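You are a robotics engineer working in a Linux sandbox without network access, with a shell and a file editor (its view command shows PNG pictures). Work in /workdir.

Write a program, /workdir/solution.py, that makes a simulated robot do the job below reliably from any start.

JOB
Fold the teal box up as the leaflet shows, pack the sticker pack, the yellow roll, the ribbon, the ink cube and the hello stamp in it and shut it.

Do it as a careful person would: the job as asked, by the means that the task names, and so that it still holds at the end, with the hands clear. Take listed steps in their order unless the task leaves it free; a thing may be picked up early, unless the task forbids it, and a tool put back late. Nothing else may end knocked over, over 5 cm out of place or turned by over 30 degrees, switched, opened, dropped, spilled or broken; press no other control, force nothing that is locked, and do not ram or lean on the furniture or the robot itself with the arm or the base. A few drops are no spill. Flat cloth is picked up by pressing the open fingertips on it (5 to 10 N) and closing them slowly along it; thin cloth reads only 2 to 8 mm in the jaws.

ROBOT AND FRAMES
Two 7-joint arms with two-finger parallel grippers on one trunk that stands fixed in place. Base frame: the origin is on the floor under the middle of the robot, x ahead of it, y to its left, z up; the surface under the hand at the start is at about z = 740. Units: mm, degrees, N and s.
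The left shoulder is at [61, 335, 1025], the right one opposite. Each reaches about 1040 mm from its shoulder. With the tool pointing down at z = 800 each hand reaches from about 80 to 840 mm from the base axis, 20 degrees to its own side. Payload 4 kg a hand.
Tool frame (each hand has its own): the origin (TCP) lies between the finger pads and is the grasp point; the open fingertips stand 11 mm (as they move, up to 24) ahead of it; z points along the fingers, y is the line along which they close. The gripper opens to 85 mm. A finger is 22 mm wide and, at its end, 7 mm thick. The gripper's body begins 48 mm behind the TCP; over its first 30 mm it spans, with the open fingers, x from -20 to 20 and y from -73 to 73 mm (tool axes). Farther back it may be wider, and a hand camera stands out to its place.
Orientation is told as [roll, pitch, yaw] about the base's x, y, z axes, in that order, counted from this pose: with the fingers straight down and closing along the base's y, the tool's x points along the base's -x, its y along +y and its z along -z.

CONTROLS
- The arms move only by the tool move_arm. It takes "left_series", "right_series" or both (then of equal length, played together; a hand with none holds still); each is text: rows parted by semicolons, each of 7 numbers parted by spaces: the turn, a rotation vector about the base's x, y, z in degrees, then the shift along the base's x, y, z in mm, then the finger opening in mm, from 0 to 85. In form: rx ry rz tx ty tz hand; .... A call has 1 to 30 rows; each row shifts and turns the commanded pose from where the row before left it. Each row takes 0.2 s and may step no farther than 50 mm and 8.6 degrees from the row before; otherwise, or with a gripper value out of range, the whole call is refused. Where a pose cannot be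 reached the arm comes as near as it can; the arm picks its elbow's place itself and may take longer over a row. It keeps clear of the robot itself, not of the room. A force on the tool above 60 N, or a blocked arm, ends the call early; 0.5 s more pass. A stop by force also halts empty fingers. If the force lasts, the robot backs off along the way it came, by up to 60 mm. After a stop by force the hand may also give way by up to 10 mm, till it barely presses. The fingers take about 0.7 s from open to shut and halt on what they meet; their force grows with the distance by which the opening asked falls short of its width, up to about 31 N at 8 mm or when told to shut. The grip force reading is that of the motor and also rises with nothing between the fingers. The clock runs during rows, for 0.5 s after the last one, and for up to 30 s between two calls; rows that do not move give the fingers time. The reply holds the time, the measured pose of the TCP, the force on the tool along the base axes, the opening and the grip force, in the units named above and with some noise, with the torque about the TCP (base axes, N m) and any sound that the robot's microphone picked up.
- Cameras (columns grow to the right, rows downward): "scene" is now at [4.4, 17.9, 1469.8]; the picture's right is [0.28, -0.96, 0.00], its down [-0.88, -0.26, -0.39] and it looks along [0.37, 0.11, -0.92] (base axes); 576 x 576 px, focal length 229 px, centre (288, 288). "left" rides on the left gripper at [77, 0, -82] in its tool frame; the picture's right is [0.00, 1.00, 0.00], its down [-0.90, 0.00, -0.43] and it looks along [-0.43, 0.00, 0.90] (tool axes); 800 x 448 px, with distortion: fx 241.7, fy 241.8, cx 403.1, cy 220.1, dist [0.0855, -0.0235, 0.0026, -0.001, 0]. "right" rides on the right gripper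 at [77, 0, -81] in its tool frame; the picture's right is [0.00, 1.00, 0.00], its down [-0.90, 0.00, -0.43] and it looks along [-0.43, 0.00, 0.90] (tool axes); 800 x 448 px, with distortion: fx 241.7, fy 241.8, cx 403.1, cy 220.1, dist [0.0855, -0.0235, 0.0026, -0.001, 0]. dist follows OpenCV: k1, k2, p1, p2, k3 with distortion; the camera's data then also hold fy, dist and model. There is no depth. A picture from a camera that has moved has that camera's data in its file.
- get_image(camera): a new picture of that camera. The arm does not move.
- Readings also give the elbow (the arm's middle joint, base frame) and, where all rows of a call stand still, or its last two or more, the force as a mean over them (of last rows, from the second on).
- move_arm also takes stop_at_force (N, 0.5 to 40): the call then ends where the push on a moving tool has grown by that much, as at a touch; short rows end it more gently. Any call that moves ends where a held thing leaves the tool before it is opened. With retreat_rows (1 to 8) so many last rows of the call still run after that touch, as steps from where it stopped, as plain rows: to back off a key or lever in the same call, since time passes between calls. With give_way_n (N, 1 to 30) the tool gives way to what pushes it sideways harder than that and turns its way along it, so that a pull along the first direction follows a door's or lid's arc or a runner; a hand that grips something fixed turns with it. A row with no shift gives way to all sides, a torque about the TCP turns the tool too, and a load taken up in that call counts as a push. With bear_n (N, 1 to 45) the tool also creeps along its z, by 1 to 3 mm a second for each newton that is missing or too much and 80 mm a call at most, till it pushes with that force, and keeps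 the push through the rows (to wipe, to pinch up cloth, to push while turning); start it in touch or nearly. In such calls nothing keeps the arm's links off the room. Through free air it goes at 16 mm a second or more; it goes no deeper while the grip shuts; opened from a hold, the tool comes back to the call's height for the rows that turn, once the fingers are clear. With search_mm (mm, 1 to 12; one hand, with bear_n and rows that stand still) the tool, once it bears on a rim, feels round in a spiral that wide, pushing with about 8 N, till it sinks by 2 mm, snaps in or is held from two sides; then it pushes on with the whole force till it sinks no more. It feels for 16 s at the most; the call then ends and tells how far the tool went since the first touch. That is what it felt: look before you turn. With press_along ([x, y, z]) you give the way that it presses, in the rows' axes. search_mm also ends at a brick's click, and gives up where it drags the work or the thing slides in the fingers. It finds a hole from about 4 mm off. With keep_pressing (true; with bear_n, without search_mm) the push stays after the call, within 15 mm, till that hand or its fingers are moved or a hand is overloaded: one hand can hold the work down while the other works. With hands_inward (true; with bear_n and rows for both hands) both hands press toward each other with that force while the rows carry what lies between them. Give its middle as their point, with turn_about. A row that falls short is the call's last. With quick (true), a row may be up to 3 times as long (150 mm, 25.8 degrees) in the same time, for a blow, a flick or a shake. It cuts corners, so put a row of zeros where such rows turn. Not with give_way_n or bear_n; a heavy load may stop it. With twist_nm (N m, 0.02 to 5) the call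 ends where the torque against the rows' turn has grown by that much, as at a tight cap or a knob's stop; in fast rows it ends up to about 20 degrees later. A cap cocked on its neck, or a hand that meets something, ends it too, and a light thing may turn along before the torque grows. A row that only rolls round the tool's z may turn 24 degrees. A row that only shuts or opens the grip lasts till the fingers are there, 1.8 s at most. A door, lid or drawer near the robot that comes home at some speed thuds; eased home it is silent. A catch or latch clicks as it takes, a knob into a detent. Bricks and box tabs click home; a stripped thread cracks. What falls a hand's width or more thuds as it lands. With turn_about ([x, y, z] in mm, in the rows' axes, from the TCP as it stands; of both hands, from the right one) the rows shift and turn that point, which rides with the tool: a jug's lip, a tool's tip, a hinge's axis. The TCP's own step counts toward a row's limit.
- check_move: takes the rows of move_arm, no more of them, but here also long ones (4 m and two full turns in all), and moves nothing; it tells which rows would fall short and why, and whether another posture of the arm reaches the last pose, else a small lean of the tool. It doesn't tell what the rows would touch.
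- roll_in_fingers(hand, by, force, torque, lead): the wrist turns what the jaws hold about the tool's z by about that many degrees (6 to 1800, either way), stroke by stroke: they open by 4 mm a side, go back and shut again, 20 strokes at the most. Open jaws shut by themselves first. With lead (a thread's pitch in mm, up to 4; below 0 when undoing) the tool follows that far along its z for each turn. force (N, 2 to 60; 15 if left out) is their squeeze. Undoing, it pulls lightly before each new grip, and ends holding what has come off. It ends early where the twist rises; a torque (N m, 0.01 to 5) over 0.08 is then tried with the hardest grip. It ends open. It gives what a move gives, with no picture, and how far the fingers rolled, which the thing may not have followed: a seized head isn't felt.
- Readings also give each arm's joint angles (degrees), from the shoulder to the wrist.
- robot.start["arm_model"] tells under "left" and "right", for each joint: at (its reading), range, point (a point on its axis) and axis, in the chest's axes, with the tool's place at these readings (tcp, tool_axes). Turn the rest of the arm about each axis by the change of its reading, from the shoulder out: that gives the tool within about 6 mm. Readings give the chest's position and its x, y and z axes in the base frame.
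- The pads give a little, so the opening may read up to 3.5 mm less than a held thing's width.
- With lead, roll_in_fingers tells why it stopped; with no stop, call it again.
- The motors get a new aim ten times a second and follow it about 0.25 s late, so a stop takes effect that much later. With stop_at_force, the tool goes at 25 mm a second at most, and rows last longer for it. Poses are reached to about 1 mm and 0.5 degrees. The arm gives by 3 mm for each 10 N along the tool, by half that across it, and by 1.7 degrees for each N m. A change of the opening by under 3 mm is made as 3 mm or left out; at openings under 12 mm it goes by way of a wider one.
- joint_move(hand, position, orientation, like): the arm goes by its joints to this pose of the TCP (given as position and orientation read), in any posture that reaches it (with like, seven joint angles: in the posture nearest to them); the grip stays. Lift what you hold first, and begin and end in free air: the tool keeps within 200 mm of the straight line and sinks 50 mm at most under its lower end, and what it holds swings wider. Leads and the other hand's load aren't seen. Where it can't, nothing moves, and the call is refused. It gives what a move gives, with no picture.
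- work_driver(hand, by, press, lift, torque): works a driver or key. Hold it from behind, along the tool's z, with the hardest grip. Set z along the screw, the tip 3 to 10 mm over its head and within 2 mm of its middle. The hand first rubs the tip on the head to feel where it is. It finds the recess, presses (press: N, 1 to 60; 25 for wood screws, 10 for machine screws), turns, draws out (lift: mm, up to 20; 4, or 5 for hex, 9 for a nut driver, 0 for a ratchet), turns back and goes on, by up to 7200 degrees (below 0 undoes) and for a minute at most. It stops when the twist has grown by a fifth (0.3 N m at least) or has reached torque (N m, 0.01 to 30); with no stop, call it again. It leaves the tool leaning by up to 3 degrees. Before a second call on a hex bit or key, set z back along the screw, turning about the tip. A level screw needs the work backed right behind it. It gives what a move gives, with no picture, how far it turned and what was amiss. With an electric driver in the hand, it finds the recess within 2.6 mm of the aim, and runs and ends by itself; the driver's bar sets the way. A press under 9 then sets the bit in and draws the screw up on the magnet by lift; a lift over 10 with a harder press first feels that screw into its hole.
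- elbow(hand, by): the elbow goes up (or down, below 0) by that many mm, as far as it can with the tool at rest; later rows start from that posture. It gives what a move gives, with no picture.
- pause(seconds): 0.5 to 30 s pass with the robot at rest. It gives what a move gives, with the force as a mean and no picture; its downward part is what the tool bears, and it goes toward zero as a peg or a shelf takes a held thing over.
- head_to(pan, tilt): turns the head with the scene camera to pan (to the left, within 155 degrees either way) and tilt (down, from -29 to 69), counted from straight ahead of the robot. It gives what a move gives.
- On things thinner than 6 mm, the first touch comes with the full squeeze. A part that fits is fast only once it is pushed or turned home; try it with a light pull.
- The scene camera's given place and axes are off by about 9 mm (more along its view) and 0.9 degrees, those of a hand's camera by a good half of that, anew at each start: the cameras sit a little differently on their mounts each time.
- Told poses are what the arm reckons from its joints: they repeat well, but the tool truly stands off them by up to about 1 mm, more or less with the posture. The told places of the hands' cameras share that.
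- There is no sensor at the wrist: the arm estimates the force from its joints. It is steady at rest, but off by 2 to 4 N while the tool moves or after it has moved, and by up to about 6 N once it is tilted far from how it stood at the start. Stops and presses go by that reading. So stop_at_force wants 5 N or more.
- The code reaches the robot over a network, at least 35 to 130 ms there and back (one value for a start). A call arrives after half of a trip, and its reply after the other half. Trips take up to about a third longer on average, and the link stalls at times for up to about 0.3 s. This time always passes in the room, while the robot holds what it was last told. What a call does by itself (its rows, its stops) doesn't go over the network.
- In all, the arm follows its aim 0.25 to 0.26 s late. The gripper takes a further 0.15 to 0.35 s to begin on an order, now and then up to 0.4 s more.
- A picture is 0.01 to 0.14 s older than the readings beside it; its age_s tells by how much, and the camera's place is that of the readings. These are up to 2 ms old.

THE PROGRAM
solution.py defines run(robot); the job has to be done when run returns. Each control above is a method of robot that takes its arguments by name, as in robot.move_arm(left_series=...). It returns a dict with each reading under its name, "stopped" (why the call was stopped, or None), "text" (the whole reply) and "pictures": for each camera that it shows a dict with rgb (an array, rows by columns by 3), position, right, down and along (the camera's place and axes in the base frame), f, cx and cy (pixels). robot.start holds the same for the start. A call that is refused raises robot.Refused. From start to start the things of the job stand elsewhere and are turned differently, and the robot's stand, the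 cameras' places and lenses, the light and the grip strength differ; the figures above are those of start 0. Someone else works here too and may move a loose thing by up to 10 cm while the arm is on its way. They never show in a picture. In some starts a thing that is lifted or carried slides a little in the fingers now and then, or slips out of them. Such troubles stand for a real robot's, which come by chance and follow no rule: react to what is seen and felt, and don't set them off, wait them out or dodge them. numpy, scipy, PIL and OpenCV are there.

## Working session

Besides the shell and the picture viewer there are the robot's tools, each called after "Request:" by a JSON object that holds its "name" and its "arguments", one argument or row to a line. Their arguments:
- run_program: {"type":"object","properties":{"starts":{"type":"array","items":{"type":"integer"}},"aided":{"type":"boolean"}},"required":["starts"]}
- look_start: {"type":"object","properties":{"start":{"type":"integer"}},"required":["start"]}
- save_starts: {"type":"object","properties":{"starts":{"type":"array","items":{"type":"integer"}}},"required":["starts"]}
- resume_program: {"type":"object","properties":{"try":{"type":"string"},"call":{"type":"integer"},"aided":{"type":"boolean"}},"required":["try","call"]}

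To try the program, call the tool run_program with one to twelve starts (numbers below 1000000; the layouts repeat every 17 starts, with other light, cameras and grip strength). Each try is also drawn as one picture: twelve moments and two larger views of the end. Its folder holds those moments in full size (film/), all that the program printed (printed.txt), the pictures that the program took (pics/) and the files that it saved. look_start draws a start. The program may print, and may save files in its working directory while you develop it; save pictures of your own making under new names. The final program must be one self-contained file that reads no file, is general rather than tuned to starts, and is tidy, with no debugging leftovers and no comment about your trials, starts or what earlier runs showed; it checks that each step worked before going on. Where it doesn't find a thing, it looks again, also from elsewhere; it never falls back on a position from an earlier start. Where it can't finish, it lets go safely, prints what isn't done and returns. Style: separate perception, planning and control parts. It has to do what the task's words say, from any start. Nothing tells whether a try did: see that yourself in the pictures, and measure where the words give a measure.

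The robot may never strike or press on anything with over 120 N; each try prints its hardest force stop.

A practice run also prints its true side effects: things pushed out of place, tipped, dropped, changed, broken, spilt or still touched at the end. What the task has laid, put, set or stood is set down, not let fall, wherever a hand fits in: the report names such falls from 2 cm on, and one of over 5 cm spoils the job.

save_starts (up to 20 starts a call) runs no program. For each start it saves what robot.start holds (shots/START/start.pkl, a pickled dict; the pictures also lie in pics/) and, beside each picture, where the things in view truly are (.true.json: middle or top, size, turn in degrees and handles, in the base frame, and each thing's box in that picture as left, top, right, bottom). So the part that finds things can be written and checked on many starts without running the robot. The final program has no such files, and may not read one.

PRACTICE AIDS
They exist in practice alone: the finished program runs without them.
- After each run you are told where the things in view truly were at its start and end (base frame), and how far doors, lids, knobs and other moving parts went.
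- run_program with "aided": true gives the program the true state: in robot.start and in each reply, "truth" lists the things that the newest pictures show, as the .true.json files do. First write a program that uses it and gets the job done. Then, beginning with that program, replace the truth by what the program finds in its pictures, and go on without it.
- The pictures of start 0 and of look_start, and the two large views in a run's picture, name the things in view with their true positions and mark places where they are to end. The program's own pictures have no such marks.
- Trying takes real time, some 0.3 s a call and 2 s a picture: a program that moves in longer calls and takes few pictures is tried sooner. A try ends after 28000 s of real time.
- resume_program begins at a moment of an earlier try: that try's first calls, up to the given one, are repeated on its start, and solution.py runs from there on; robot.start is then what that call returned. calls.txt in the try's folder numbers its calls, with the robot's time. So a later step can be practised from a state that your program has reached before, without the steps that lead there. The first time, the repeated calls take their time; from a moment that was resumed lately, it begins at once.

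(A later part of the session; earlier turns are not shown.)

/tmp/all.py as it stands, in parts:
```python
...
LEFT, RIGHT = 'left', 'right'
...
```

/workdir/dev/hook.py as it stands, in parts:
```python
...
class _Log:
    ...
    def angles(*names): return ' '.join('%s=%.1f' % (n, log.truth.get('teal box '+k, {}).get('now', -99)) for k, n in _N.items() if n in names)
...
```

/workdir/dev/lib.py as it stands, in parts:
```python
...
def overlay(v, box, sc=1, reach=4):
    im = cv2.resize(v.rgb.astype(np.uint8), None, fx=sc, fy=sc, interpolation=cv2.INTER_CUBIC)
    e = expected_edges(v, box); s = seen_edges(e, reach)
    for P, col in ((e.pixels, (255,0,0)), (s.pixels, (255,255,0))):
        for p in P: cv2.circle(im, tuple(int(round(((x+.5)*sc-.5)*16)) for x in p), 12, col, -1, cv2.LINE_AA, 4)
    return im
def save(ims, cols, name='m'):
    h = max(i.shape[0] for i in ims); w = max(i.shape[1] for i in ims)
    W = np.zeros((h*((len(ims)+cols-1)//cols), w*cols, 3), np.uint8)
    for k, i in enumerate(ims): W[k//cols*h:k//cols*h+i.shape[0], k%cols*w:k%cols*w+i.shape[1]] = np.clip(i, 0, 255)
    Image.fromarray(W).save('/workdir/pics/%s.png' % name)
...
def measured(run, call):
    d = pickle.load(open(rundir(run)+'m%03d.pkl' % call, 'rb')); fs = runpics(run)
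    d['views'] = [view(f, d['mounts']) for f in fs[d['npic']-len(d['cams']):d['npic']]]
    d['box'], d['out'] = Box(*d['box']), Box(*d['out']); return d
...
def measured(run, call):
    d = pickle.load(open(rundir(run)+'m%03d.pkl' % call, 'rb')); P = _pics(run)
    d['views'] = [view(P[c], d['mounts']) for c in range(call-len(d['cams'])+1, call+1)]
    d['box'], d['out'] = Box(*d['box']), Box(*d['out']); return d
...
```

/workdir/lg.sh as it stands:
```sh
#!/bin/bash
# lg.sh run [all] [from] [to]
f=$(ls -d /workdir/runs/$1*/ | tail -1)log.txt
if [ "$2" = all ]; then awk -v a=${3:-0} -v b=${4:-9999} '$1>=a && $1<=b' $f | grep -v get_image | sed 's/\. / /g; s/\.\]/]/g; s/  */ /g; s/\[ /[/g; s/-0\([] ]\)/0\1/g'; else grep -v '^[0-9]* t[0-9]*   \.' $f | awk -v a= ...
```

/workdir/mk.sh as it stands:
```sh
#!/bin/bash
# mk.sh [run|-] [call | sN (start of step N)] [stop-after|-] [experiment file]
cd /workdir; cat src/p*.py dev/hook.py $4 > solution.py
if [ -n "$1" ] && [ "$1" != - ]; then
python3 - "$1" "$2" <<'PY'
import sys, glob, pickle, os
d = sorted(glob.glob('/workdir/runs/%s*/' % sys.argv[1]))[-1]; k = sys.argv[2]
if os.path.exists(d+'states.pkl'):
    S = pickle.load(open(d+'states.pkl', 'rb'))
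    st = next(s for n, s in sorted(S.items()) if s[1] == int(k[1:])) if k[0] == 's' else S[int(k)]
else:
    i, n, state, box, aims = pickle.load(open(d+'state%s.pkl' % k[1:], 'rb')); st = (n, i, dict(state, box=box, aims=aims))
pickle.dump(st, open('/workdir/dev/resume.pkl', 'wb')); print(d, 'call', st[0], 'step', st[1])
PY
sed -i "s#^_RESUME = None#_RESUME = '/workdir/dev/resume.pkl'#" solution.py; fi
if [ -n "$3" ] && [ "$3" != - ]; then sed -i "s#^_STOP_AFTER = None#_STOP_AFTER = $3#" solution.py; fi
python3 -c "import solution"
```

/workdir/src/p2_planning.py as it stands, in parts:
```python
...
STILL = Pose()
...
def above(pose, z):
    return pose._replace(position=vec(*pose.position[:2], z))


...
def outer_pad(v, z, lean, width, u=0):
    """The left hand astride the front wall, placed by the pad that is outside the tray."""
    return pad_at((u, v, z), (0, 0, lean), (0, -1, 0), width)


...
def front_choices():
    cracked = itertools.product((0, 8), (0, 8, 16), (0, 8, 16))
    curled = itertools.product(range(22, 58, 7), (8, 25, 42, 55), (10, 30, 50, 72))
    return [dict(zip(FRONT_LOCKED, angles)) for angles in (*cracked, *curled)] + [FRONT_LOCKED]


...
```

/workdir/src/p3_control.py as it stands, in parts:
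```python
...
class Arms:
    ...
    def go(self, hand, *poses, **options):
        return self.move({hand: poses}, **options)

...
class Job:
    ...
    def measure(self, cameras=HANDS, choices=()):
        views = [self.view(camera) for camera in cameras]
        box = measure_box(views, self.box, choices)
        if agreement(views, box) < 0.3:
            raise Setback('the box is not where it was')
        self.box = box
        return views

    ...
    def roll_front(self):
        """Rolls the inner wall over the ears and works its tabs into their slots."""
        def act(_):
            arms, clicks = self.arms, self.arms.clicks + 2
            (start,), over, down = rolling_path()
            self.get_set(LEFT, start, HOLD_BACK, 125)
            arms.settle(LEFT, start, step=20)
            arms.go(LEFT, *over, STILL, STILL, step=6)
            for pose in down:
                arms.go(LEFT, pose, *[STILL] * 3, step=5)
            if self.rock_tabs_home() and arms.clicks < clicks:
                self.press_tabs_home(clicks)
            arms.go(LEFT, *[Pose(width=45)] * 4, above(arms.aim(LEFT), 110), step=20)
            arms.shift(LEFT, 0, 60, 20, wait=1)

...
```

```bash
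cd /workdir; ./lg.sh 057_start23 all 122 192 | sed 's/ r \[[^]]*\] F\[[^]]*\] w0.0//; s/front=//; s/rim=//; s/inner=//; s/_tabs_home//' | cut -c1-130
```

```text
122 t262 crack 1497 l [0 146 22] F[-2 7 2] w61.2 -0.0 -0.0 -0.0 
123 t264 crack 1498 l [0 143 21] F[-6 20 5] w63.2 -0.0 -0.0 -0.0 
124 t267 crack 1504 l [1 135 47] F[-4 20 6] w63.2 -0.1 14.4 21.8 
125 t270 crack 1505 l [-2 148 38] F[0 2 -2] w60.4 1.1 1.2 7.2 
126 t274 act 1577 l [2 111 76] F[0 5 -2] w60.9 19.1 30.6 23.7 
127 t279 act 1578 l [2 33 75] F[-1 8 10] w61.5 106.3 28.4 10.6 
128 t282 act 1579 l [1 120 126] F[0 1 -3] w60.4 54.5 13.1 9.5 
130 t282 M 0.41 0.22 all 0.36 [450.9 -294.4 -0.3] err [-1.1 0.6 -0.3] fs 79/67 ns 76/67 ffe 87/151 fbe 90/90 nfe 93/89 nbe 88/88 f
131 t293 fly 1276 l [-41 169 126] F[0 0 -1] w40.5 54.5 13.1 9.5 
132 t295 act 1589 l [-41 169 64] F[1 1 -1] w40.5 54.5 13.1 9.5 
133 t300 act 1590 l [-41 63 62] F[-1 1 6] w38.8 102.0 29.4 18.8 
134 t303 act 1592 l [-41 64 62] F[-2 1 13] w36.7 98.4 30.6 22.8 
135 t304 act 1592 l [-41 66 62] F[-2 1 21] w36.0 95.6 30.0 26.9 
136 t306 act 1592 l [-41 67 62] F[-2 1 28] w36.0 94.5 29.6 28.5 
137 t308 act 1592 l [-41 71 51] F[-3 3 23] w40.0 87.7 20.7 58.9 
138 t309 act 1592 l [-41 73 51] F[-2 1 20] w39.6 85.5 18.4 64.0 
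139 t310 rock 1607 l [-41 74 51] F[-2 0 14] w39.6 83.9 17.5 66.8 
140 t313 rock 1609 l [-41 75 47] F[-1 -1 9] w36.7 84.8 19.4 74.2 
141 t316 rock 1614 l [-40 74 52] F[-1 2 2] w47.9 92.9 22.1 56.2 
142 t319 rock 1607 l [-40 74 53] F[0 3 5] w33.2 88.7 20.5 65.0 
143 t321 rock 1609 l [-41 76 46] F[-1 1 7] w35.2 85.7 24.7 75.2 
144 t323 rock 1614 l [-40 75 50] F[-2 4 3] w46.8 90.9 22.2 59.1 
145 t330 rock 1607 l [-40 74 51] F[-2 3 4] w34.0 87.6 22.3 68.0 
146 t332 rock 1609 l [-41 77 46] F[-1 4 8] w35.5 83.9 24.3 78.1 
147 t339 rock 1614 l [-40 77 49] F[-1 2 3] w47.3 90.6 22.2 62.7 
148 t345 rock 1607 l [-40 77 50] F[-1 2 4] w34.3 84.5 22.5 72.5 
149 t348 rock 1609 l [-40 79 45] F[-1 3 9] w35.5 82.4 23.8 79.9 
150 t355 rock 1614 l [-40 78 49] F[-2 1 5] w47.3 89.2 22.2 64.0 
151 t361 rock 1607 l [-39 79 49] F[-2 1 4] w34.3 81.9 22.6 74.8 
152 t364 rock 1609 l [-40 78 46] F[-2 4 8] w35.5 83.0 22.9 79.5 
153 t371 rock 1614 l [-39 77 50] F[-3 2 2] w46.8 90.0 21.3 62.0 
154 t373 act 1595 l [-41 79 111] F[-1 0 -2] w45.6 56.1 14.4 45.2 
155 t374 act 1596 l [-42 140 131] F[0 1 -2] w45.2 56.0 14.4 45.2 
157 t374 M 0.43 0.65 all 0.52 [452.4 -293.1 -0.6] err [-0.6 1.9 -0.6] fs 81/81 ns 81/81 ffe 87/92 fbe 90/90 nfe 92/89 nbe 89/88 fr
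158 t386 fly 1276 l [-41 170 127] F[0 0 -2] w40.5 56.0 14.4 45.1 
159 t387 act 1589 l [-42 170 64] F[0 1 -2] w40.5 56.0 14.4 45.1 
160 t393 act 1590 l [-41 63 62] F[1 2 6] w35.2 90.8 25.2 90.5 
161 t395 act 1592 l [-41 65 58] F[-2 1 1] w30.8 90.6 26.1 98.1 stopped in row 5 (left hand): the held thing left the tool; the com
162 t396 act 1592 l [-41 66 56] F[-1 -2 8] w30.4 90.4 26.5 102.4 
163 t398 act 1592 l [-41 68 52] F[0 -1 10] w26.0 89.0 29.2 110.1 
164 t399 act 1592 l [-41 70 48] F[-1 -1 12] w21.9 89.3 36.3 114.5 
165 t401 act 1592 l [-41 72 36] F[0 0 -1] w16.3 90.4 45.6 121.4 stopped in row 5 (left hand): the held thing left the tool; the co
166 t402 act 1592 l [-41 73 36] F[1 -3 2] w15.6 90.5 46.0 122.1 
167 t404 act 1592 l [-42 76 33] F[2 -5 -1] w9.2 90.7 56.2 122.9 
168 t405 rock 1607 l [-43 76 36] F[0 1 -2] w9.2 90.6 58.1 121.2 stopped in row 3 (left hand): the held thing left the tool; the co
169 t406 rock 1607 l [-43 76 36] F[1 -5 -2] w9.2 90.6 58.3 121.0 
170 t408 rock 1611 l [-38 70 37] F[-10 25 5] w17.7 90.6 59.8 119.6 time: 407.8
171 t409 rock 1611 l [-38 70 36] F[-1 11 1] w18.0 90.6 59.8 119.6 time: 408.8
172 t410 rock 1611 l [-39 70 36] F[1 8 0] w18.0 90.6 59.6 119.8 time: 409.8
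173 t412 rock 1611 l [-46 77 34] F[4 -11 -8] w9.2 90.6 59.3 120.1 
174 t414 rock 1612 l [-46 77 35] F[0 0 -1] w16.3 90.1 54.7 118.1 
175 t416 press 1620 l [-46 77 34] F[-3 3 2] w9.2 90.6 57.9 121.4 
176 t418 let_go 1392 l [-44 77 34] F[-2 3 2] w9.2 90.6 58.4 120.9 
177 t419 travel 1411 l [-45 77 34] F[-1 2 2] w9.2 90.6 58.6 120.7 
178 t422 fly 1276 l [-45 77 34] F[-2 2 2] w9.2 90.6 59.1 120.2 
179 t423 press 1622 l [-45 77 34] F[-2 2 2] w9.2 90.6 59.3 120.1 
180 t425 press 1624 l [-45 77 34] F[-1 3 2] w9.2 90.5 59.9 119.6 
181 t426 press 1626 l [-45 77 34] F[1 3 2] w9.2 90.5 60.5 119.0 
182 t428 press 1627 l [-46 77 34] F[-2 1 0] w14.5 89.2 71.3 102.0 
183 t431 press 1630 l [-45 77 34] F[-2 3 0] w9.2 90.3 70.2 110.0 
184 t432 press 1626 l [-46 77 34] F[0 2 -1] w9.2 90.3 70.4 109.7 
185 t434 press 1627 l [-46 77 33] F[-2 2 0] w13.3 89.4 81.7 97.3 heard: click, click 
186 t435 press 1631 l [-45 77 33] F[-2 2 0] w13.3 89.4 81.7 97.3 
187 t436 travel 1411 l [-45 77 33] F[-2 2 0] w13.3 89.4 81.7 97.3 
188 t439 fly 1276 l [-45 77 33] F[-1 3 0] w13.3 89.4 81.7 97.3 
189 t442 act 1595 l [-48 83 107] F[-1 2 -2] w45.2 89.4 81.7 97.3 
190 t444 act 1596 l [-48 143 128] F[-1 1 -1] w45.2 89.4 81.7 97.3 
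192 t444 M 0.15 0.55 all 0.41 [453.8 -290.9 0 ] err [-0.2 1.1 0 ] fs 79/89 ns 83/89 ffe 86/90 fbe 91/90 nfe 92/90 nbe 89/88 front 
192 t444 ===== 4 the back wall
```

```bash
cd /workdir; python3 - <<'EOF'
exec(open('/workdir/dev/lib.py').read())
ims = []
for run, c in (('057_start17', 121), ('057_start23', 130)):
    d = measured(run, c)
    ims += [overlay(v, d['out']) for v in d['views']]
    print({k: round(float(v)) for k, v in d['out'].angles.items()}, d['truth'])
save(ims, 2)
EOF
```

```text
{'far side': 72, 'far front ear': 88, 'far back ear': 88, 'near side': 82, 'near front ear': 83, 'near back ear': 104, 'front': 58, 'rim': 41, 'inner': 9} {'far side': 65.7, 'near side': 66.6, 'far front ear': 153.0, 'far back ear': 86.6, 'near front ear': 88.2, 'near back ear': 87.0, 'front': 55.3, 'rim': 13.3, 'inner': 8.3, 'back': 0.3, 'lid': -0.2, 'flap': 0.0, 'far wing': 0.0, 'near wing': 0.0}
{'far side': 79, 'far front ear': 87, 'far back ear': 90, 'near side': 76, 'near front ear': 93, 'near back ear': 88, 'front': 57, 'rim': 55, 'inner': 50} {'far side': 67.3, 'near side': 66.7, 'far front ear': 150.6, 'far back ear': 90.1, 'near front ear': 89.3, 'near back ear': 88.2, 'front': 54.5, 'rim': 13.1, 'inner': 9.5, 'back': 0.3, 'lid': -0.2, 'flap': None, 'far wing': 0.0, 'near wing': 0.0}
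```

View /workdir/pics/m.png

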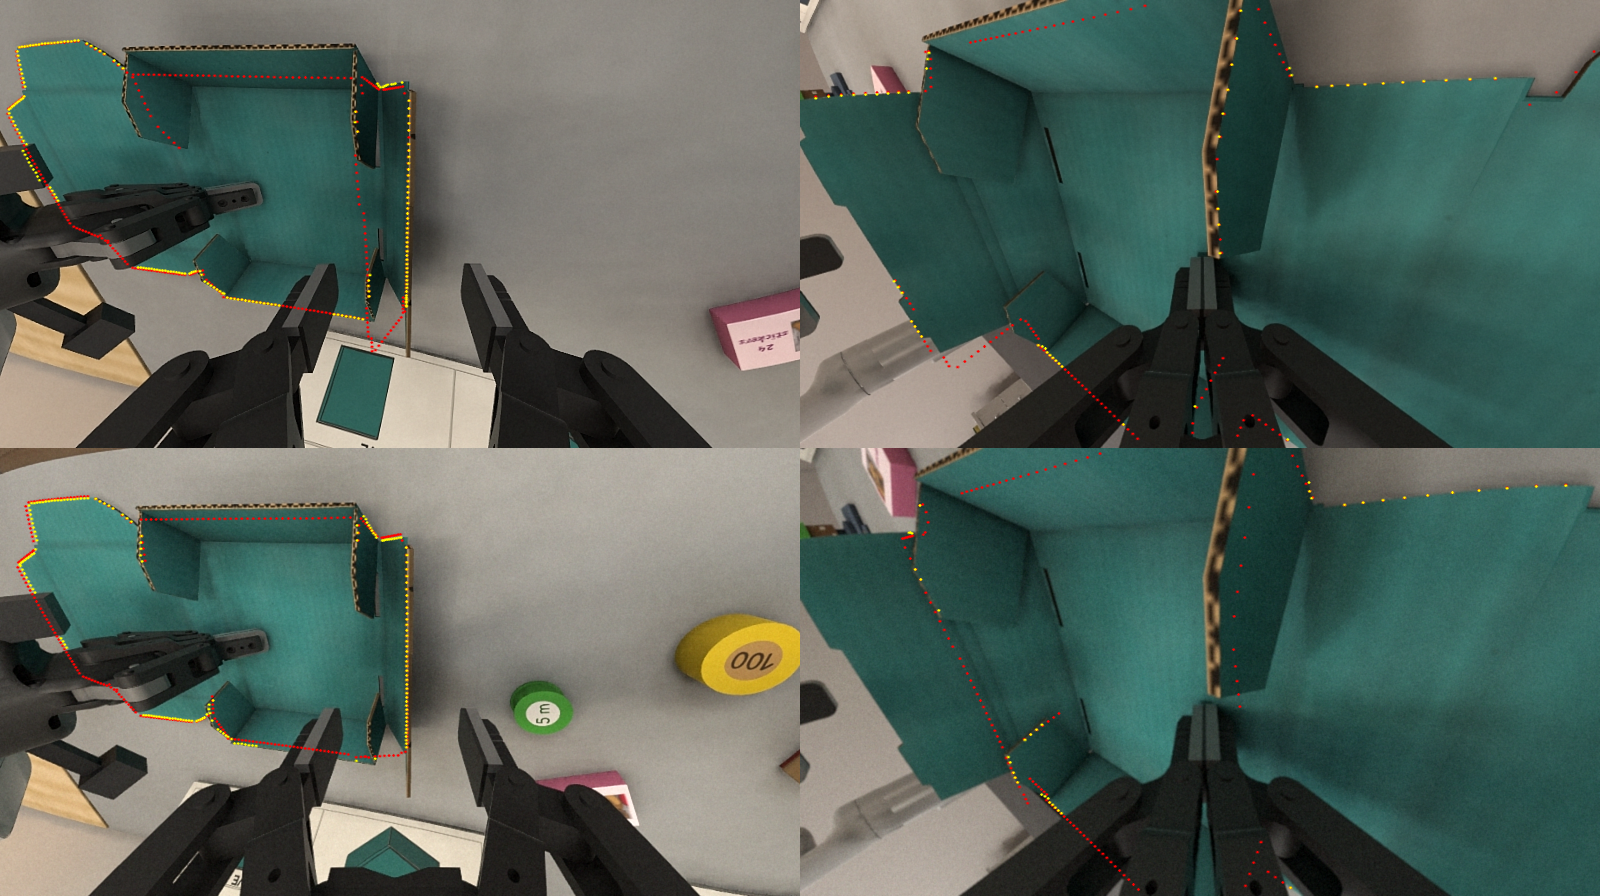

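```bash
cd /workdir; for d in runs/05[57]*/; do echo -n "$(basename $d) "; grep -A30 "===== 3" $d/log.txt | grep " act " | head -4 | sed 's/.* l \[[^]]*\] F\[\([^]]*\)\].*front=\(.*\) rim=\(.*\) inner=\([-0-9.]*\).*/(\2 \3 \4)/' | tr '\n' ' '; echo; done
```

```text
055_start110 (13.9 36.8 27.1) (69.5 88.4 22.8) (33.8 47.5 11.7) (33.8 47.5 11.7) 
055_start18 (12.7 38.6 23.6) (51.1 97.8 19.3) (23.8 52.7 9.7) (23.8 52.7 9.6) 
055_start36 (16.8 18.4 42.2) (82.6 17.7 91.3) (40.7 7.3 49.1) (40.7 7.3 49.1) 
055_start54 (16.1 31.0 29.2) (70.1 85.2 25.0) (34.1 45.7 13.1) (34.1 45.7 13.1) 
055_start73 (15.6 22.8 38.4) (69.0 71.9 39.5) (33.4 37.9 20.0) (33.4 37.9 19.9) 
055_start92 (14.8 34.5 26.9) (66.6 89.4 22.4) (32.7 48.1 11.7) (32.7 48.1 11.7) 
057_start17 (20.3 31.7 21.3) (108.3 27.1 8.5) (55.3 13.3 8.3) (55.3 13.3 8.3) 
057_start21 (13.7 15.4 52.1) (79.0 14.1 97.2) (38.7 4.4 52.5) (38.7 4.3 52.5) 
057_start23 (19.1 30.6 23.7) (106.3 28.4 10.6) (54.5 13.1 9.5) (54.5 13.1 9.5) 
057_start26 (15.0 16.5 48.5) (81.0 15.1 94.0) (39.5 5.4 50.7) (39.5 5.4 50.6) 
057_start27 
057_start28 (17.9 18.8 41.0) (83.3 19.6 89.4) (41.4 8.4 48.0) (41.4 8.3 47.9) 
```

```bash
cd /workdir; cat > dev/x_curl.py <<'EOF'

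_WATCH = ('front', 'rim', 'inner', 'far side')
def experiment(job, arms):
    up = ((181, 2.5), (168, 2.5), (165, 12), (159, 24), (148, 39), (135, 51))
    over = ((120, 61), (103, 67), (86, 68), (70, 64), (58, 56), (53, 47), (54, 41))
    back = ((62, 56), (80, 68), (102, 70), (119, 66), (140, 60), (146, 62))
    up, over, back = [[outer_pad(v, z, 12, 60) for v, z in part] for part in (up, over, back)]
    arms.go(LEFT, *up, step=5)
    for p in over: arms.go(LEFT, p, step=8)
    arms.go(LEFT, *[STILL]*4)
    arms.go(LEFT, *back, above(back[-1], 125), step=12)
    job.measure(choices=front_choices())
EOF
./mk.sh 057_start17 116 - dev/x_curl.py
```

```text
/workdir/runs/057_start17/ call 116 step 3
```

Request:
{"name": "resume_program", "arguments": {
  "try": "057_start17",
  "call": 116,
  "aided": true
}}

```text
start 17: the program ran to its end; ended at 264 s after 12 calls; force stops 0; side effects: order is still touched; picture: runs/061_start17/film.png
truly, at the start (base frame, mm): teal box middle [409.0, -109.0, 741.0], turned 165.0 degrees; sticker pack middle [490.0, 136.0, 748.0], turned -57.0 degrees; teal box inside top [408.0, -110.0, 743.0], turned 165.0 degrees; yellow roll middle [479.0, 245.0, 751.0], turned 138.0 degrees; ribbon middle [314.0, 105.0, 749.0], turned -25.0 degrees; ink cube middle [368.0, 170.0, 749.0], turned 170.0 degrees; hello stamp middle [319.0, 334.0, 750.0], turned 14.0 degrees; black thumb nut middle [500.0, 500.0, 867.0], turned -90.0 degrees; white drive gear middle [500.0, 500.0, 853.0], turned -90.0 degrees; brass sleeve middle [500.0, 500.0, 815.0], turned -90.0 degrees; green guide wheel middle [500.0, 500.0, 801.0], turned -90.0 degrees; worn roller middle [500.0, 500.0, 782.0], turned -90.0 degrees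; feed spindle leaflet middle [729.0, 500.0, 873.0], turned -90.0 degrees; new roller middle [450.0, 380.0, 754.0], turned -90.0 degrees; teal box left side middle [514.0, -137.0, 741.0], turned to 0.0 degrees (shut 90.0, open 0.0); teal box back wall middle [381.0, -209.0, 741.0], turned to -0.0 degrees (shut 90.0, open 0.0)
truly, at the end (base frame, mm): teal box middle [416.0, -243.0, 741.0], turned 179.0 degrees; sticker pack middle [490.0, 136.0, 748.0], turned -57.0 degrees; teal box inside top [416.0, -245.0, 743.0], turned 179.0 degrees; yellow roll middle [479.0, 245.0, 751.0], turned 138.0 degrees; ribbon middle [314.0, 105.0, 749.0], turned -25.0 degrees; ink cube middle [368.0, 170.0, 749.0], turned 170.0 degrees; hello stamp middle [319.0, 334.0, 750.0], turned 14.0 degrees; teal box back wall middle [415.0, -348.0, 741.0], turned to 0.3 degrees (shut 90.0, open 0.0); teal box inner wall middle [417.0, -133.0, 806.0], turned to 8.3 degrees (shut 90.0, open 0.0); teal box left back ear middle [482.0, -324.0, 769.0], turned to 86.6 degrees (shut 90.0, open 0.0); teal box right back ear middle [348.0, -322.0, 769.0], turned to 87.0 degrees (shut 90.0, open 0.0); teal box wall top middle [417.0, -134.0, 781.0], turned to 27.2 degrees (shut 90.0, open 0.0); teal box left side middle [508.0, -244.0, 763.0], turned to 75.7 degrees (shut 90.0, open 0.0); teal box front wall middle [417.0, -148.0, 760.0], turned to 53.2 degrees (shut 90.0, open 0.0); teal box right side middle [324.0, -243.0, 763.0], turned to 76.5 degrees (shut 90.0, open 0.0); teal box right front ear middle [352.0, -162.0, 770.0], turned to 84.7 degrees (shut 90.0, open 0.0)
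truly, parts that move: teal box left side turns from 90 (shut) to 0 (open) degrees: 0 at the start, 0 to 147.8 on the way, 75.7 at the end; teal box back wall turns from 90 (shut) to 0 (open) degrees: -0 at the start, -0.1 to 0.3 on the way, 0.3 at the end; teal box wall top turns from 90 (shut) to 0 (open) degrees: -0 at the start, -0 to 53.5 on the way, 27.2 at the end; teal box inner wall turns from 90 (shut) to 0 (open) degrees: 0 at the start, 0 to 21.3 on the way, 8.3 at the end; teal box lid turns from 90 (shut) to 0 (open) degrees: 0 at the start, -0.2 to 0 on the way, -0.2 at the end; teal box front wall turns from 90 (shut) to 0 (open) degrees: -0 at the start, -0.1 to 96.9 on the way, 53.2 at the end; teal box left lid wing turns from 90 (shut) to 0 (open) degrees: 0 at the start, 0 to 0 on the way, 0 at the end; teal box right lid wing turns from 90 (shut) to 0 (open) degrees: 0 at the start, 0 to 0 on the way, 0 at the end
```

```bash
cd /workdir; ./lg.sh 058 all | sed 's/ r \[[^]]*\] F\[[^]]*\] w0.0//; s/front=//; s/rim=//; s/inner=//; s/_tabs_home//' | cut -c1-190
```

```text
ls: cannot access '/workdir/runs/058*/': No such file or directory
awk: fatal: cannot open file `log.txt' for reading: No such file or directory
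```

```bash
cd /workdir; cat > l.sh <<'EOF'
#!/bin/bash
# l.sh [from] [to] : newest run, left hand only
r=$(ls /workdir/runs | tail -1); /workdir/lg.sh $r all $1 $2 | sed 's/ r \[[^]]*\] F\[[^]]*\] w0.0//; s/front=//; s/rim=//; s/inner=//; s/_tabs_home//; s/experiment [0-9]*//' | cut -c1-${C:-190}
EOF
chmod +x l.sh; ./l.sh
```

```text
117 t251  l [1 112 76] F[0 4 2] w61.1 far side=76.7 20.3 31.7 21.3 
118 t252  l [1 96 86] F[1 4 2] w61.7 far side=76.7 35.5 31.2 19.7 
119 t253  l [1 79 94] F[0 3 3] w61.1 far side=76.7 51.7 31.1 18.6 
120 t254  l [1 61 94] F[0 2 3] w61.1 far side=76.7 71.0 26.1 15.0 
121 t255  l [0 45 90] F[0 2 4] w61.1 far side=76.7 87.7 24.2 13.5 
122 t256  l [1 33 85] F[-1 5 7] w61.7 far side=76.1 95.4 34.6 16.2 
123 t257  l [1 28 79] F[-2 6 11] w62.3 far side=75.7 96.6 50.9 17.0 
124 t259  l [1 31 76] F[-2 10 17] w63.9 far side=76.1 96.9 52.3 16.3 
125 t260  l [1 31 76] F[-2 9 17] w63.9 far side=76.3 96.9 53.5 15.9 
126 t264  l [1 121 125] F[0 0 0] w60.5 far side=75.7 53.2 27.2 8.4 
128 t264 M 0.72 0.69 all 0.73 [415.7 -243.1 -0.1] err [-0.3 -0.1 0.9] fs 74/76 ns 77/76 ffe 85/124 fbe 87/87 nfe 84/85 nbe 103/87 front 52/53 rim 27/27 inner 11/8
```

```bash
cd /workdir; cat > dev/x_curl.py <<'EOF'

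_WATCH = ('front', 'rim', 'inner', 'far side')
def experiment(job, arms):
    up = ((181, 2.5, 12), (168, 2.5, 12), (165, 12, 12), (159, 24, 8), (148, 39, 2), (135, 51, -3))
    over = ((118, 56, -3), (102, 57, 0), (86, 55, 7), (72, 51, 12), (62, 46, 12), (58, 41, 12))
    back = ((69, 56, 12), (86, 62, 12), (102, 65, 12), (119, 64, 12), (140, 60, 12), (146, 62, 12))
    up, over, back = [[outer_pad(*p, 60) for p in part] for part in (up, over, back)]
    arms.go(LEFT, *up[:3], step=5)
    for p in up[3:]: arms.go(LEFT, p, step=5)
    for p in over: arms.go(LEFT, p, step=8)
    arms.go(LEFT, *[STILL]*4)
    arms.go(LEFT, *back, above(back[-1], 125), step=12)
    job.measure(choices=front_choices())
EOF
./mk.sh 057_start17 116 - dev/x_curl.py
```

```text
/workdir/runs/057_start17/ call 116 step 3
```

Request:
{"name": "resume_program", "arguments": {
  "try": "057_start17",
  "call": 116,
  "aided": true
}}

```text
start 17: the program ran to its end; ended at 264 s after 14 calls; force stops 0; side effects: order is still touched; picture: runs/062_start17/film.png
truly, at the start (base frame, mm): teal box middle [409.0, -109.0, 741.0], turned 165.0 degrees; sticker pack middle [490.0, 136.0, 748.0], turned -57.0 degrees; teal box inside top [408.0, -110.0, 743.0], turned 165.0 degrees; yellow roll middle [479.0, 245.0, 751.0], turned 138.0 degrees; ribbon middle [314.0, 105.0, 749.0], turned -25.0 degrees; ink cube middle [368.0, 170.0, 749.0], turned 170.0 degrees; hello stamp middle [319.0, 334.0, 750.0], turned 14.0 degrees; black thumb nut middle [500.0, 500.0, 867.0], turned -90.0 degrees; white drive gear middle [500.0, 500.0, 853.0], turned -90.0 degrees; brass sleeve middle [500.0, 500.0, 815.0], turned -90.0 degrees; green guide wheel middle [500.0,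 500.0, 801.0], turned -90.0 degrees; worn roller middle [500.0, 500.0, 782.0], turned -90.0 degrees; feed spindle leaflet middle [729.0, 500.0, 873.0], turned -90.0 degrees; new roller middle [450.0, 380.0, 754.0], turned -90.0 degrees; teal box left side middle [514.0, -137.0, 741.0], turned to 0.0 degrees (shut 90.0, open 0.0); teal box back wall middle [381.0, -209.0, 741.0], turned to -0.0 degrees (shut 90.0, open 0.0)
truly, at the end (base frame, mm): teal box middle [416.0, -243.0, 741.0], turned 179.0 degrees; sticker pack middle [490.0, 136.0, 748.0], turned -57.0 degrees; teal box inside top [416.0, -245.0, 743.0], turned 179.0 degrees; yellow roll middle [479.0, 245.0, 751.0], turned 138.0 degrees; ribbon middle [314.0, 105.0, 749.0], turned -25.0 degrees; ink cube middle [368.0, 170.0, 749.0], turned 170.0 degrees; hello stamp middle [319.0, 334.0, 750.0], turned 14.0 degrees; teal box back wall middle [415.0, -348.0, 741.0], turned to 0.3 degrees (shut 90.0, open 0.0); teal box left back ear middle [482.0, -324.0, 769.0], turned to 86.6 degrees (shut 90.0, open 0.0); teal box right back ear middle [349.0, -322.0, 768.0], turned to 87.0 degrees (shut 90.0, open 0.0); teal box inner wall middle [417.0, -101.0, 770.0], turned to 11.5 degrees (shut 90.0, open 0.0); teal box left side middle [507.0, -244.0, 763.0], turned to 76.7 degrees (shut 90.0, open 0.0); teal box right side middle [325.0, -243.0, 764.0], turned to 79.6 degrees (shut 90.0, open 0.0); teal box wall top middle [417.0, -115.0, 749.0], turned to 40.3 degrees (shut 90.0, open 0.0); teal box right front ear middle [354.0, -162.0, 769.0], turned to 84.6 degrees (shut 90.0, open 0.0); teal box left front ear middle [480.0, -164.0, 770.0], turned to 85.4 degrees (shut 90.0, open 0.0)
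truly, parts that move: teal box left side turns from 90 (shut) to 0 (open) degrees: 0 at the start, 0 to 76.7 on the way, 76.7 at the end; teal box back wall turns from 90 (shut) to 0 (open) degrees: -0 at the start, -0 to 0.3 on the way, 0.3 at the end; teal box inner wall turns from 90 (shut) to 0 (open) degrees: 6.3 at the start, 6.3 to 29 on the way, 11.5 at the end; teal box wall top turns from 90 (shut) to 0 (open) degrees: 1.2 at the start, 1.2 to 69.3 on the way, 40.3 at the end; teal box front wall turns from 90 (shut) to 0 (open) degrees: 0.9 at the start, 0.9 to 23.1 on the way, 5.9 at the end; teal box left back ear turns from 90 (shut) to 0 (open) degrees: 86.6 at the start, 86.6 to 86.6 on the way, 86.6 at the end; teal box right back ear turns from 90 (shut) to 0 (open) degrees: 87 at the start, 87 to 87 on the way, 87 at the end; teal box right front ear turns from 90 (shut) to 0 (open) degrees: 84.7 at the start, 84.6 to 84.7 on the way, 84.6 at the end
```

```bash
cd /workdir; ./l.sh
```

```text
117 t248  l [0 145 36] F[-1 8 1] w62.3 far side=76.7 2.4 5.1 10.5 
118 t250  l [0 138 46] F[-3 10 4] w63.2 far side=76.7 3.4 12.8 18.8 
119 t251  l [1 121 60] F[0 5 3] w62.0 far side=76.7 6.3 27.1 28.6 
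120 t252  l [1 106 68] F[-2 4 2] w61.7 far side=76.7 12.1 39.2 29.0 
121 t254  l [0 88 73] F[0 3 1] w61.1 far side=76.7 16.4 55.6 29.0 
122 t254  l [1 73 76] F[-1 4 1] w61.1 far side=76.7 23.1 69.3 28.6 
123 t256  l [0 57 77] F[0 -1 0] w60.5 far side=76.7 5.9 40.3 11.5 
124 t256  l [0 46 76] F[-1 1 0] w60.5 far side=76.7 5.9 40.3 11.5 
125 t258  l [0 36 70] F[1 1 1] w60.5 far side=76.7 5.9 40.3 11.5 
126 t258  l [0 32 66] F[-1 0 0] w60.5 far side=76.7 5.9 40.3 11.5 
127 t260  l [0 32 66] F[0 0 1] w60.5 far side=76.7 5.9 40.3 11.5 
128 t263  l [1 120 125] F[1 0 -1] w60.5 far side=76.7 5.9 40.3 11.5 
130 t263 M 0.72 0.47 all 0.67 [416.1 -243 -0.1] err [0.1 0 0.9] fs 76/77 ns 80/80 ffe 85/85 fbe 87/87 nfe 84/85 nbe 104/87 front 21/6 rim 7/40 inner 29/12
```

```bash
cd /workdir; cat > dev/x_curl.py <<'EOF'

_WATCH = ('front', 'rim', 'inner', 'far side')
def experiment(job, arms):
    up = ((181, 2.5, 60), (168, 2.5, 60), (165, 12, 60), (159, 24, 60), (148, 39, 60), (136, 52, 60))
    over = ((121, 63, 50), (103, 71, 40), (84, 74, 32), (66, 73, 32), (52, 67, 32), (44, 56, 32), (43, 45, 32), (46, 37, 32))
    back = ((44, 56, 32), (54, 70, 32), (76, 76, 50), (102, 74, 60), (125, 66, 60), (146, 62, 60))
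    up, over, back = [[outer_pad(v, z, 12, w) for v, z, w in part] for part in (up, over, back)]
    arms.go(LEFT, *up, step=5)
    for p in over: arms.go(LEFT, p, step=8)
    arms.go(LEFT, *[STILL]*4)
    arms.go(LEFT, *back, above(back[-1], 125), step=12)
    job.measure(choices=front_choices())
    job.roll_front()
EOF
./mk.sh 057_start17 116 - dev/x_curl.py
```

```text
/workdir/runs/057_start17/ call 116 step 3
```

Request:
{"name": "resume_program", "arguments": {
  "try": "057_start17",
  "call": 116,
  "aided": true
}}

```text
start 17: the program ran to its end; ended at 439 s after 74 calls; force stops 0; side effects: none; picture: runs/063_start17/film.png
truly, at the start (base frame, mm): teal box middle [409.0, -109.0, 741.0], turned 165.0 degrees; sticker pack middle [490.0, 136.0, 748.0], turned -57.0 degrees; teal box inside top [408.0, -110.0, 743.0], turned 165.0 degrees; yellow roll middle [479.0, 245.0, 751.0], turned 138.0 degrees; ribbon middle [314.0, 105.0, 749.0], turned -25.0 degrees; ink cube middle [368.0, 170.0, 749.0], turned 170.0 degrees; hello stamp middle [319.0, 334.0, 750.0], turned 14.0 degrees; black thumb nut middle [500.0, 500.0, 867.0], turned -90.0 degrees; white drive gear middle [500.0, 500.0, 853.0], turned -90.0 degrees; brass sleeve middle [500.0, 500.0, 815.0], turned -90.0 degrees; green guide wheel middle [500.0, 500.0, 801.0], turned -90.0 degrees; worn roller middle [500.0, 500.0, 782.0], turned -90.0 degrees; feed spindle leaflet middle [729.0, 500.0, 873.0], turned -90.0 degrees; new roller middle [450.0, 380.0, 754.0], turned -90.0 degrees; teal box left side middle [514.0, -137.0, 741.0], turned to 0.0 degrees (shut 90.0, open 0.0); teal box back wall middle [381.0, -209.0, 741.0], turned to -0.0 degrees (shut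 90.0, open 0.0)
truly, at the end (base frame, mm): teal box middle [417.0, -241.0, 742.0], turned -180.0 degrees; sticker pack middle [490.0, 136.0, 748.0], turned -57.0 degrees; teal box inside top [417.0, -243.0, 743.0], turned -180.0 degrees; yellow roll middle [479.0, 245.0, 751.0], turned 138.0 degrees; ribbon middle [314.0, 105.0, 749.0], turned -25.0 degrees; ink cube middle [368.0, 170.0, 749.0], turned 170.0 degrees; hello stamp middle [319.0, 334.0, 750.0], turned 14.0 degrees; teal box right back ear middle [356.0, -321.0, 764.0], turned to 86.8 degrees (shut 90.0, open 0.0); teal box left back ear middle [479.0, -320.0, 764.0], turned to 86.4 degrees (shut 90.0, open 0.0); teal box wall top middle [416.0, -162.0, 787.0], turned to 85.8 degrees (shut 90.0, open 0.0); teal box back wall middle [418.0, -345.0, 742.0], turned to -0.1 degrees (shut 90.0, open 0.0); teal box right front ear middle [358.0, -163.0, 765.0], turned to 89.6 degrees (shut 90.0, open 0.0); teal box front wall middle [416.0, -159.0, 764.0], turned to 89.4 degrees (shut 90.0, open 0.0); teal box inner wall middle [416.0, -166.0, 765.0], turned to 93.2 degrees (shut 90.0, open 0.0); teal box right side middle [330.0, -242.0, 764.0], turned to 89.0 degrees (shut 90.0, open 0.0); teal box left side middle [504.0, -240.0, 764.0], turned to 89.0 degrees (shut 90.0, open 0.0)
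truly, parts that move: teal box left side turns from 90 (shut) to 0 (open) degrees: 0 at the start, 0 to 90.6 on the way, 89 at the end; teal box back wall turns from 90 (shut) to 0 (open) degrees: -0 at the start, -0.1 to 0.4 on the way, -0.1 at the end; teal box inner wall turns from 90 (shut) to 0 (open) degrees: 6.3 at the start, 6.3 to 109.8 on the way, 93.2 at the end; teal box wall top turns from 90 (shut) to 0 (open) degrees: 1.2 at the start, 1.2 to 98.3 on the way, 85.8 at the end; teal box front wall turns from 90 (shut) to 0 (open) degrees: 0.9 at the start, 0.9 to 98.7 on the way, 89.4 at the end; teal box left back ear turns from 90 (shut) to 0 (open) degrees: 86.6 at the start, 86.4 to 86.6 on the way, 86.4 at the end; teal box right back ear turns from 90 (shut) to 0 (open) degrees: 87 at the start, 86.8 to 87 on the way, 86.8 at the end; teal box right front ear turns from 90 (shut) to 0 (open) degrees: 84.7 at the start, 84.6 to 141.3 on the way, 89.6 at the end
```

```bash
cd /workdir; ./l.sh | sed 's/far side=//'
```

```text
117 t251  l [1 112 77] F[0 3 2] w61.7 76.7 23.5 26.6 21.3 
118 t252  l [0 102 88] F[1 4 0] w51.1 76.7 40.7 23.1 17.4 
119 t254  l [1 88 98] F[1 2 2] w40.9 76.7 58.9 20.7 15.5 
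120 t254  l [0 73 101] F[2 2 2] w31.9 76.7 76.4 18.4 13.7 
121 t256  l [0 55 99] F[-1 2 2] w31.9 76.7 90.6 17.9 13.6 
122 t257  l [0 43 94] F[-1 6 2] w32.9 75.8 95.9 27.0 18.1 
123 t258  l [1 34 84] F[0 4 4] w32.5 74.1 97.8 47.5 19.3 
124 t259  l [1 32 82] F[-2 6 16] w33.2 74.3 98.7 49.8 19.2 
125 t260  l [2 36 67] F[1 5 5] w38.1 74.7 98.4 51.2 19.2 
126 t262  l [2 36 66] F[1 5 5] w38.1 74.7 98.4 51.3 19.2 
127 t266  l [0 120 125] F[0 0 0] w60.1 73.8 55.0 26.5 8.3 
129 t266 M 0.71 0.63 all 0.70 [415.6 -243.1 -0.1] err [-0.4 -0.1 0.9] fs 72/74 ns 74/74 ffe 85/131 fbe 87/87 nfe 84/85 nbe 104/87 front 56/55 rim 10/26 inner 12/8
130 t276 fly 1276 l [-42 168 124] F[2 0 0] w40.0 73.8 55.0 26.5 8.2 
131 t278 act 1589 l [-42 169 63] F[2 0 1] w40.0 73.8 55.0 26.5 8.2 
132 t284 act 1590 l [-42 64 61] F[0 3 5] w40.3 72.8 96.9 46.6 13.8 stopped in row 25 (left hand): the held thing left the tool; the commanded pose is now the measured one 
133 t285 act 1590 l [-42 64 58] F[0 2 4] w39.7 72.8 96.5 46.3 14.0 
134 t287 act 1592 l [-42 65 55] F[0 0 10] w41.2 74.0 94.2 49.1 17.0 
135 t288 act 1592 l [-42 68 50] F[-1 -2 11] w42.8 77.1 88.7 57.8 19.6 
136 t290 act 1592 l [-42 69 43] F[-1 -3 11] w45.6 80.7 86.8 65.0 20.4 
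137 t292 act 1592 l [-42 72 36] F[-1 -2 7] w47.7 80.7 82.7 75.5 20.7 
138 t293 act 1592 l [-42 76 35] F[0 -2 7] w47.7 80.7 77.1 81.7 20.4 
139 t294 rock 1607 l [-42 77 38] F[0 -1 5] w46.8 80.7 75.4 83.1 17.8 
140 t297 rock 1609 l [-42 76 41] F[-1 0 10] w43.1 80.7 78.3 83.3 16.3 
141 t304 rock 1614 l [-42 76 45] F[0 2 3] w57.4 80.7 90.9 70.8 10.9 
142 t311 rock 1607 l [-42 74 47] F[-2 0 6] w38.8 80.7 83.6 76.3 14.4 
143 t313 rock 1609 l [-42 77 40] F[-1 -1 7] w39.7 80.7 80.4 86.8 15.6 
144 t316 rock 1614 l [-42 76 44] F[-1 2 5] w53.9 80.7 90.8 72.5 10.4 
145 t322 rock 1607 l [-42 75 46] F[-1 0 6] w37.2 80.7 83.7 79.1 13.2 
146 t325 rock 1609 l [-42 77 41] F[-1 -1 7] w38.4 80.7 80.9 87.9 15.0 
147 t327 rock 1614 l [-43 77 45] F[0 3 3] w52.7 80.7 90.8 72.6 9.9 
148 t334 rock 1607 l [-43 76 46] F[-1 1 6] w37.2 80.7 83.1 80.8 12.9 
149 t336 rock 1609 l [-43 78 40] F[0 1 9] w38.8 80.7 80.4 89.2 14.9 
150 t343 rock 1614 l [-43 78 44] F[1 1 3] w52.7 86.8 90.8 74.6 9.9 
151 t350 rock 1607 l [-43 76 46] F[0 -2 7] w36.9 87.0 82.5 82.7 12.6 
152 t352 rock 1609 l [-43 77 40] F[0 0 9] w36.9 87.0 82.1 89.6 14.4 
153 t359 rock 1614 l [-43 78 44] F[-1 2 4] w50.8 87.1 90.8 75.6 9.8 
154 t366 act 1595 l [-42 79 108] F[-1 0 1] w44.3 82.9 55.4 51.4 8.8 
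155 t368 act 1596 l [-42 139 128] F[0 0 1] w45.0 82.9 55.4 51.4 8.7 
157 t368 M 0.48 0.44 all 0.48 [417.2 -242.8 0 ] err [1.2 0.2 0 ] fs 73/83 ns 77/84 ffe 85/101 fbe 85/86 nfe 83/85 nbe 104/87 front 56/55 rim 54/51 inner 8/9
158 t378 fly 1276 l [-43 170 124] F[2 1 1] w40.0 82.9 55.4 51.4 8.7 
159 t379 act 1589 l [-42 170 62] F[1 0 1] w40.0 82.9 55.3 51.4 8.7 
160 t385 act 1590 l [-42 65 60] F[0 2 5] w34.7 89.9 90.7 93.7 17.6 
161 t387 act 1592 l [-42 67 54] F[-1 -1 7] w30.4 90.6 90.6 98.3 26.9 
162 t389 act 1592 l [-43 72 48] F[-1 -2 2] w24.8 90.6 89.6 96.4 47.5 stopped in row 5 (left hand): the held thing left the tool; the commanded pose is now the measured one 
163 t390 act 1592 l [-41 71 46] F[-2 0 4] w24.8 90.6 89.4 97.3 49.3 
164 t392 act 1592 l [-40 73 41] F[-1 -2 7] w22.0 90.6 89.5 97.8 58.7 
165 t394 act 1592 l [-40 73 40] F[-1 -1 15] w21.7 90.6 89.2 97.1 60.3 
166 t395 act 1592 l [-40 74 40] F[0 -6 13] w21.1 90.6 88.6 96.1 62.5 
167 t396 rock 1607 l [-40 74 40] F[1 -8 4] w20.8 90.6 88.6 95.5 63.4 
168 t399 rock 1609 l [-41 76 43] F[-1 -4 9] w16.7 90.6 88.5 82.2 83.3 
169 t401 rock 1614 l [-41 75 43] F[1 -2 3] w24.8 90.6 87.9 81.8 73.6 
170 t403 rock 1607 l [-41 77 43] F[0 1 2] w16.4 90.6 88.6 80.3 86.2 
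171 t406 rock 1609 l [-41 77 43] F[1 0 10] w14.9 90.6 88.9 76.0 93.3 
172 t408 rock 1614 l [-41 77 43] F[0 0 1] w21.7 90.6 89.3 70.4 103.9 
173 t410 rock 1607 l [-41 79 43] F[1 2 2] w9.3 90.6 90.0 70.3 109.8 
174 t413 rock 1611 l [-41 79 41] F[0 3 5] w9.6 90.6 90.1 76.7 103.7 
175 t416 rock 1612 l [-41 79 40] F[-1 0 1] w16.4 90.6 89.5 77.5 101.4 
176 t418 press 1620 l [-41 79 40] F[-3 1 1] w9.6 90.6 89.8 78.2 102.3 
177 t420 let_go 1392 l [-41 79 41] F[0 -1 1] w9.6 90.6 89.8 78.2 102.2 
178 t421 travel 1411 l [-42 79 41] F[0 0 1] w9.6 90.6 89.7 78.2 102.2 
179 t423 fly 1276 l [-41 79 41] F[0 0 1] w9.6 88.7 89.7 78.2 102.2 
180 t425 press 1622 l [-42 79 41] F[0 0 1] w9.3 88.7 89.7 78.2 102.2 
181 t427 press 1624 l [-42 79 41] F[1 1 0] w9.3 88.7 89.7 78.9 101.6 
182 t428 press 1626 l [-41 79 41] F[1 1 0] w9.6 88.7 89.7 80.4 100.1 heard: click, click 
183 t429 press 1627 l [-42 79 41] F[0 1 0] w13.6 88.9 89.6 85.4 93.7 
184 t431 press 1631 l [-41 79 41] F[0 1 0] w13.6 89.0 89.4 85.8 93.2 
185 t432 travel 1411 l [-41 79 41] F[0 1 0] w13.6 89.0 89.4 85.8 93.2 
186 t434 fly 1276 l [-41 79 41] F[0 0 0] w13.6 89.0 89.4 85.8 93.2 
187 t437 act 1595 l [-42 80 110] F[0 -1 0] w45.6 89.0 89.4 85.8 93.2 
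188 t438 act 1596 l [-42 139 129] F[1 0 0] w45.6 89.0 89.4 85.8 93.2 
190 t438 M 0.49 0.50 all 0.51 [418 -240.5 0.9] err [1 0.5 0.9] fs 75/89 ns 78/89 ffe 87/90 fbe 87/86 nfe 85/90 nbe 104/87 front 91/89 rim 82/86 inner 98/93
```

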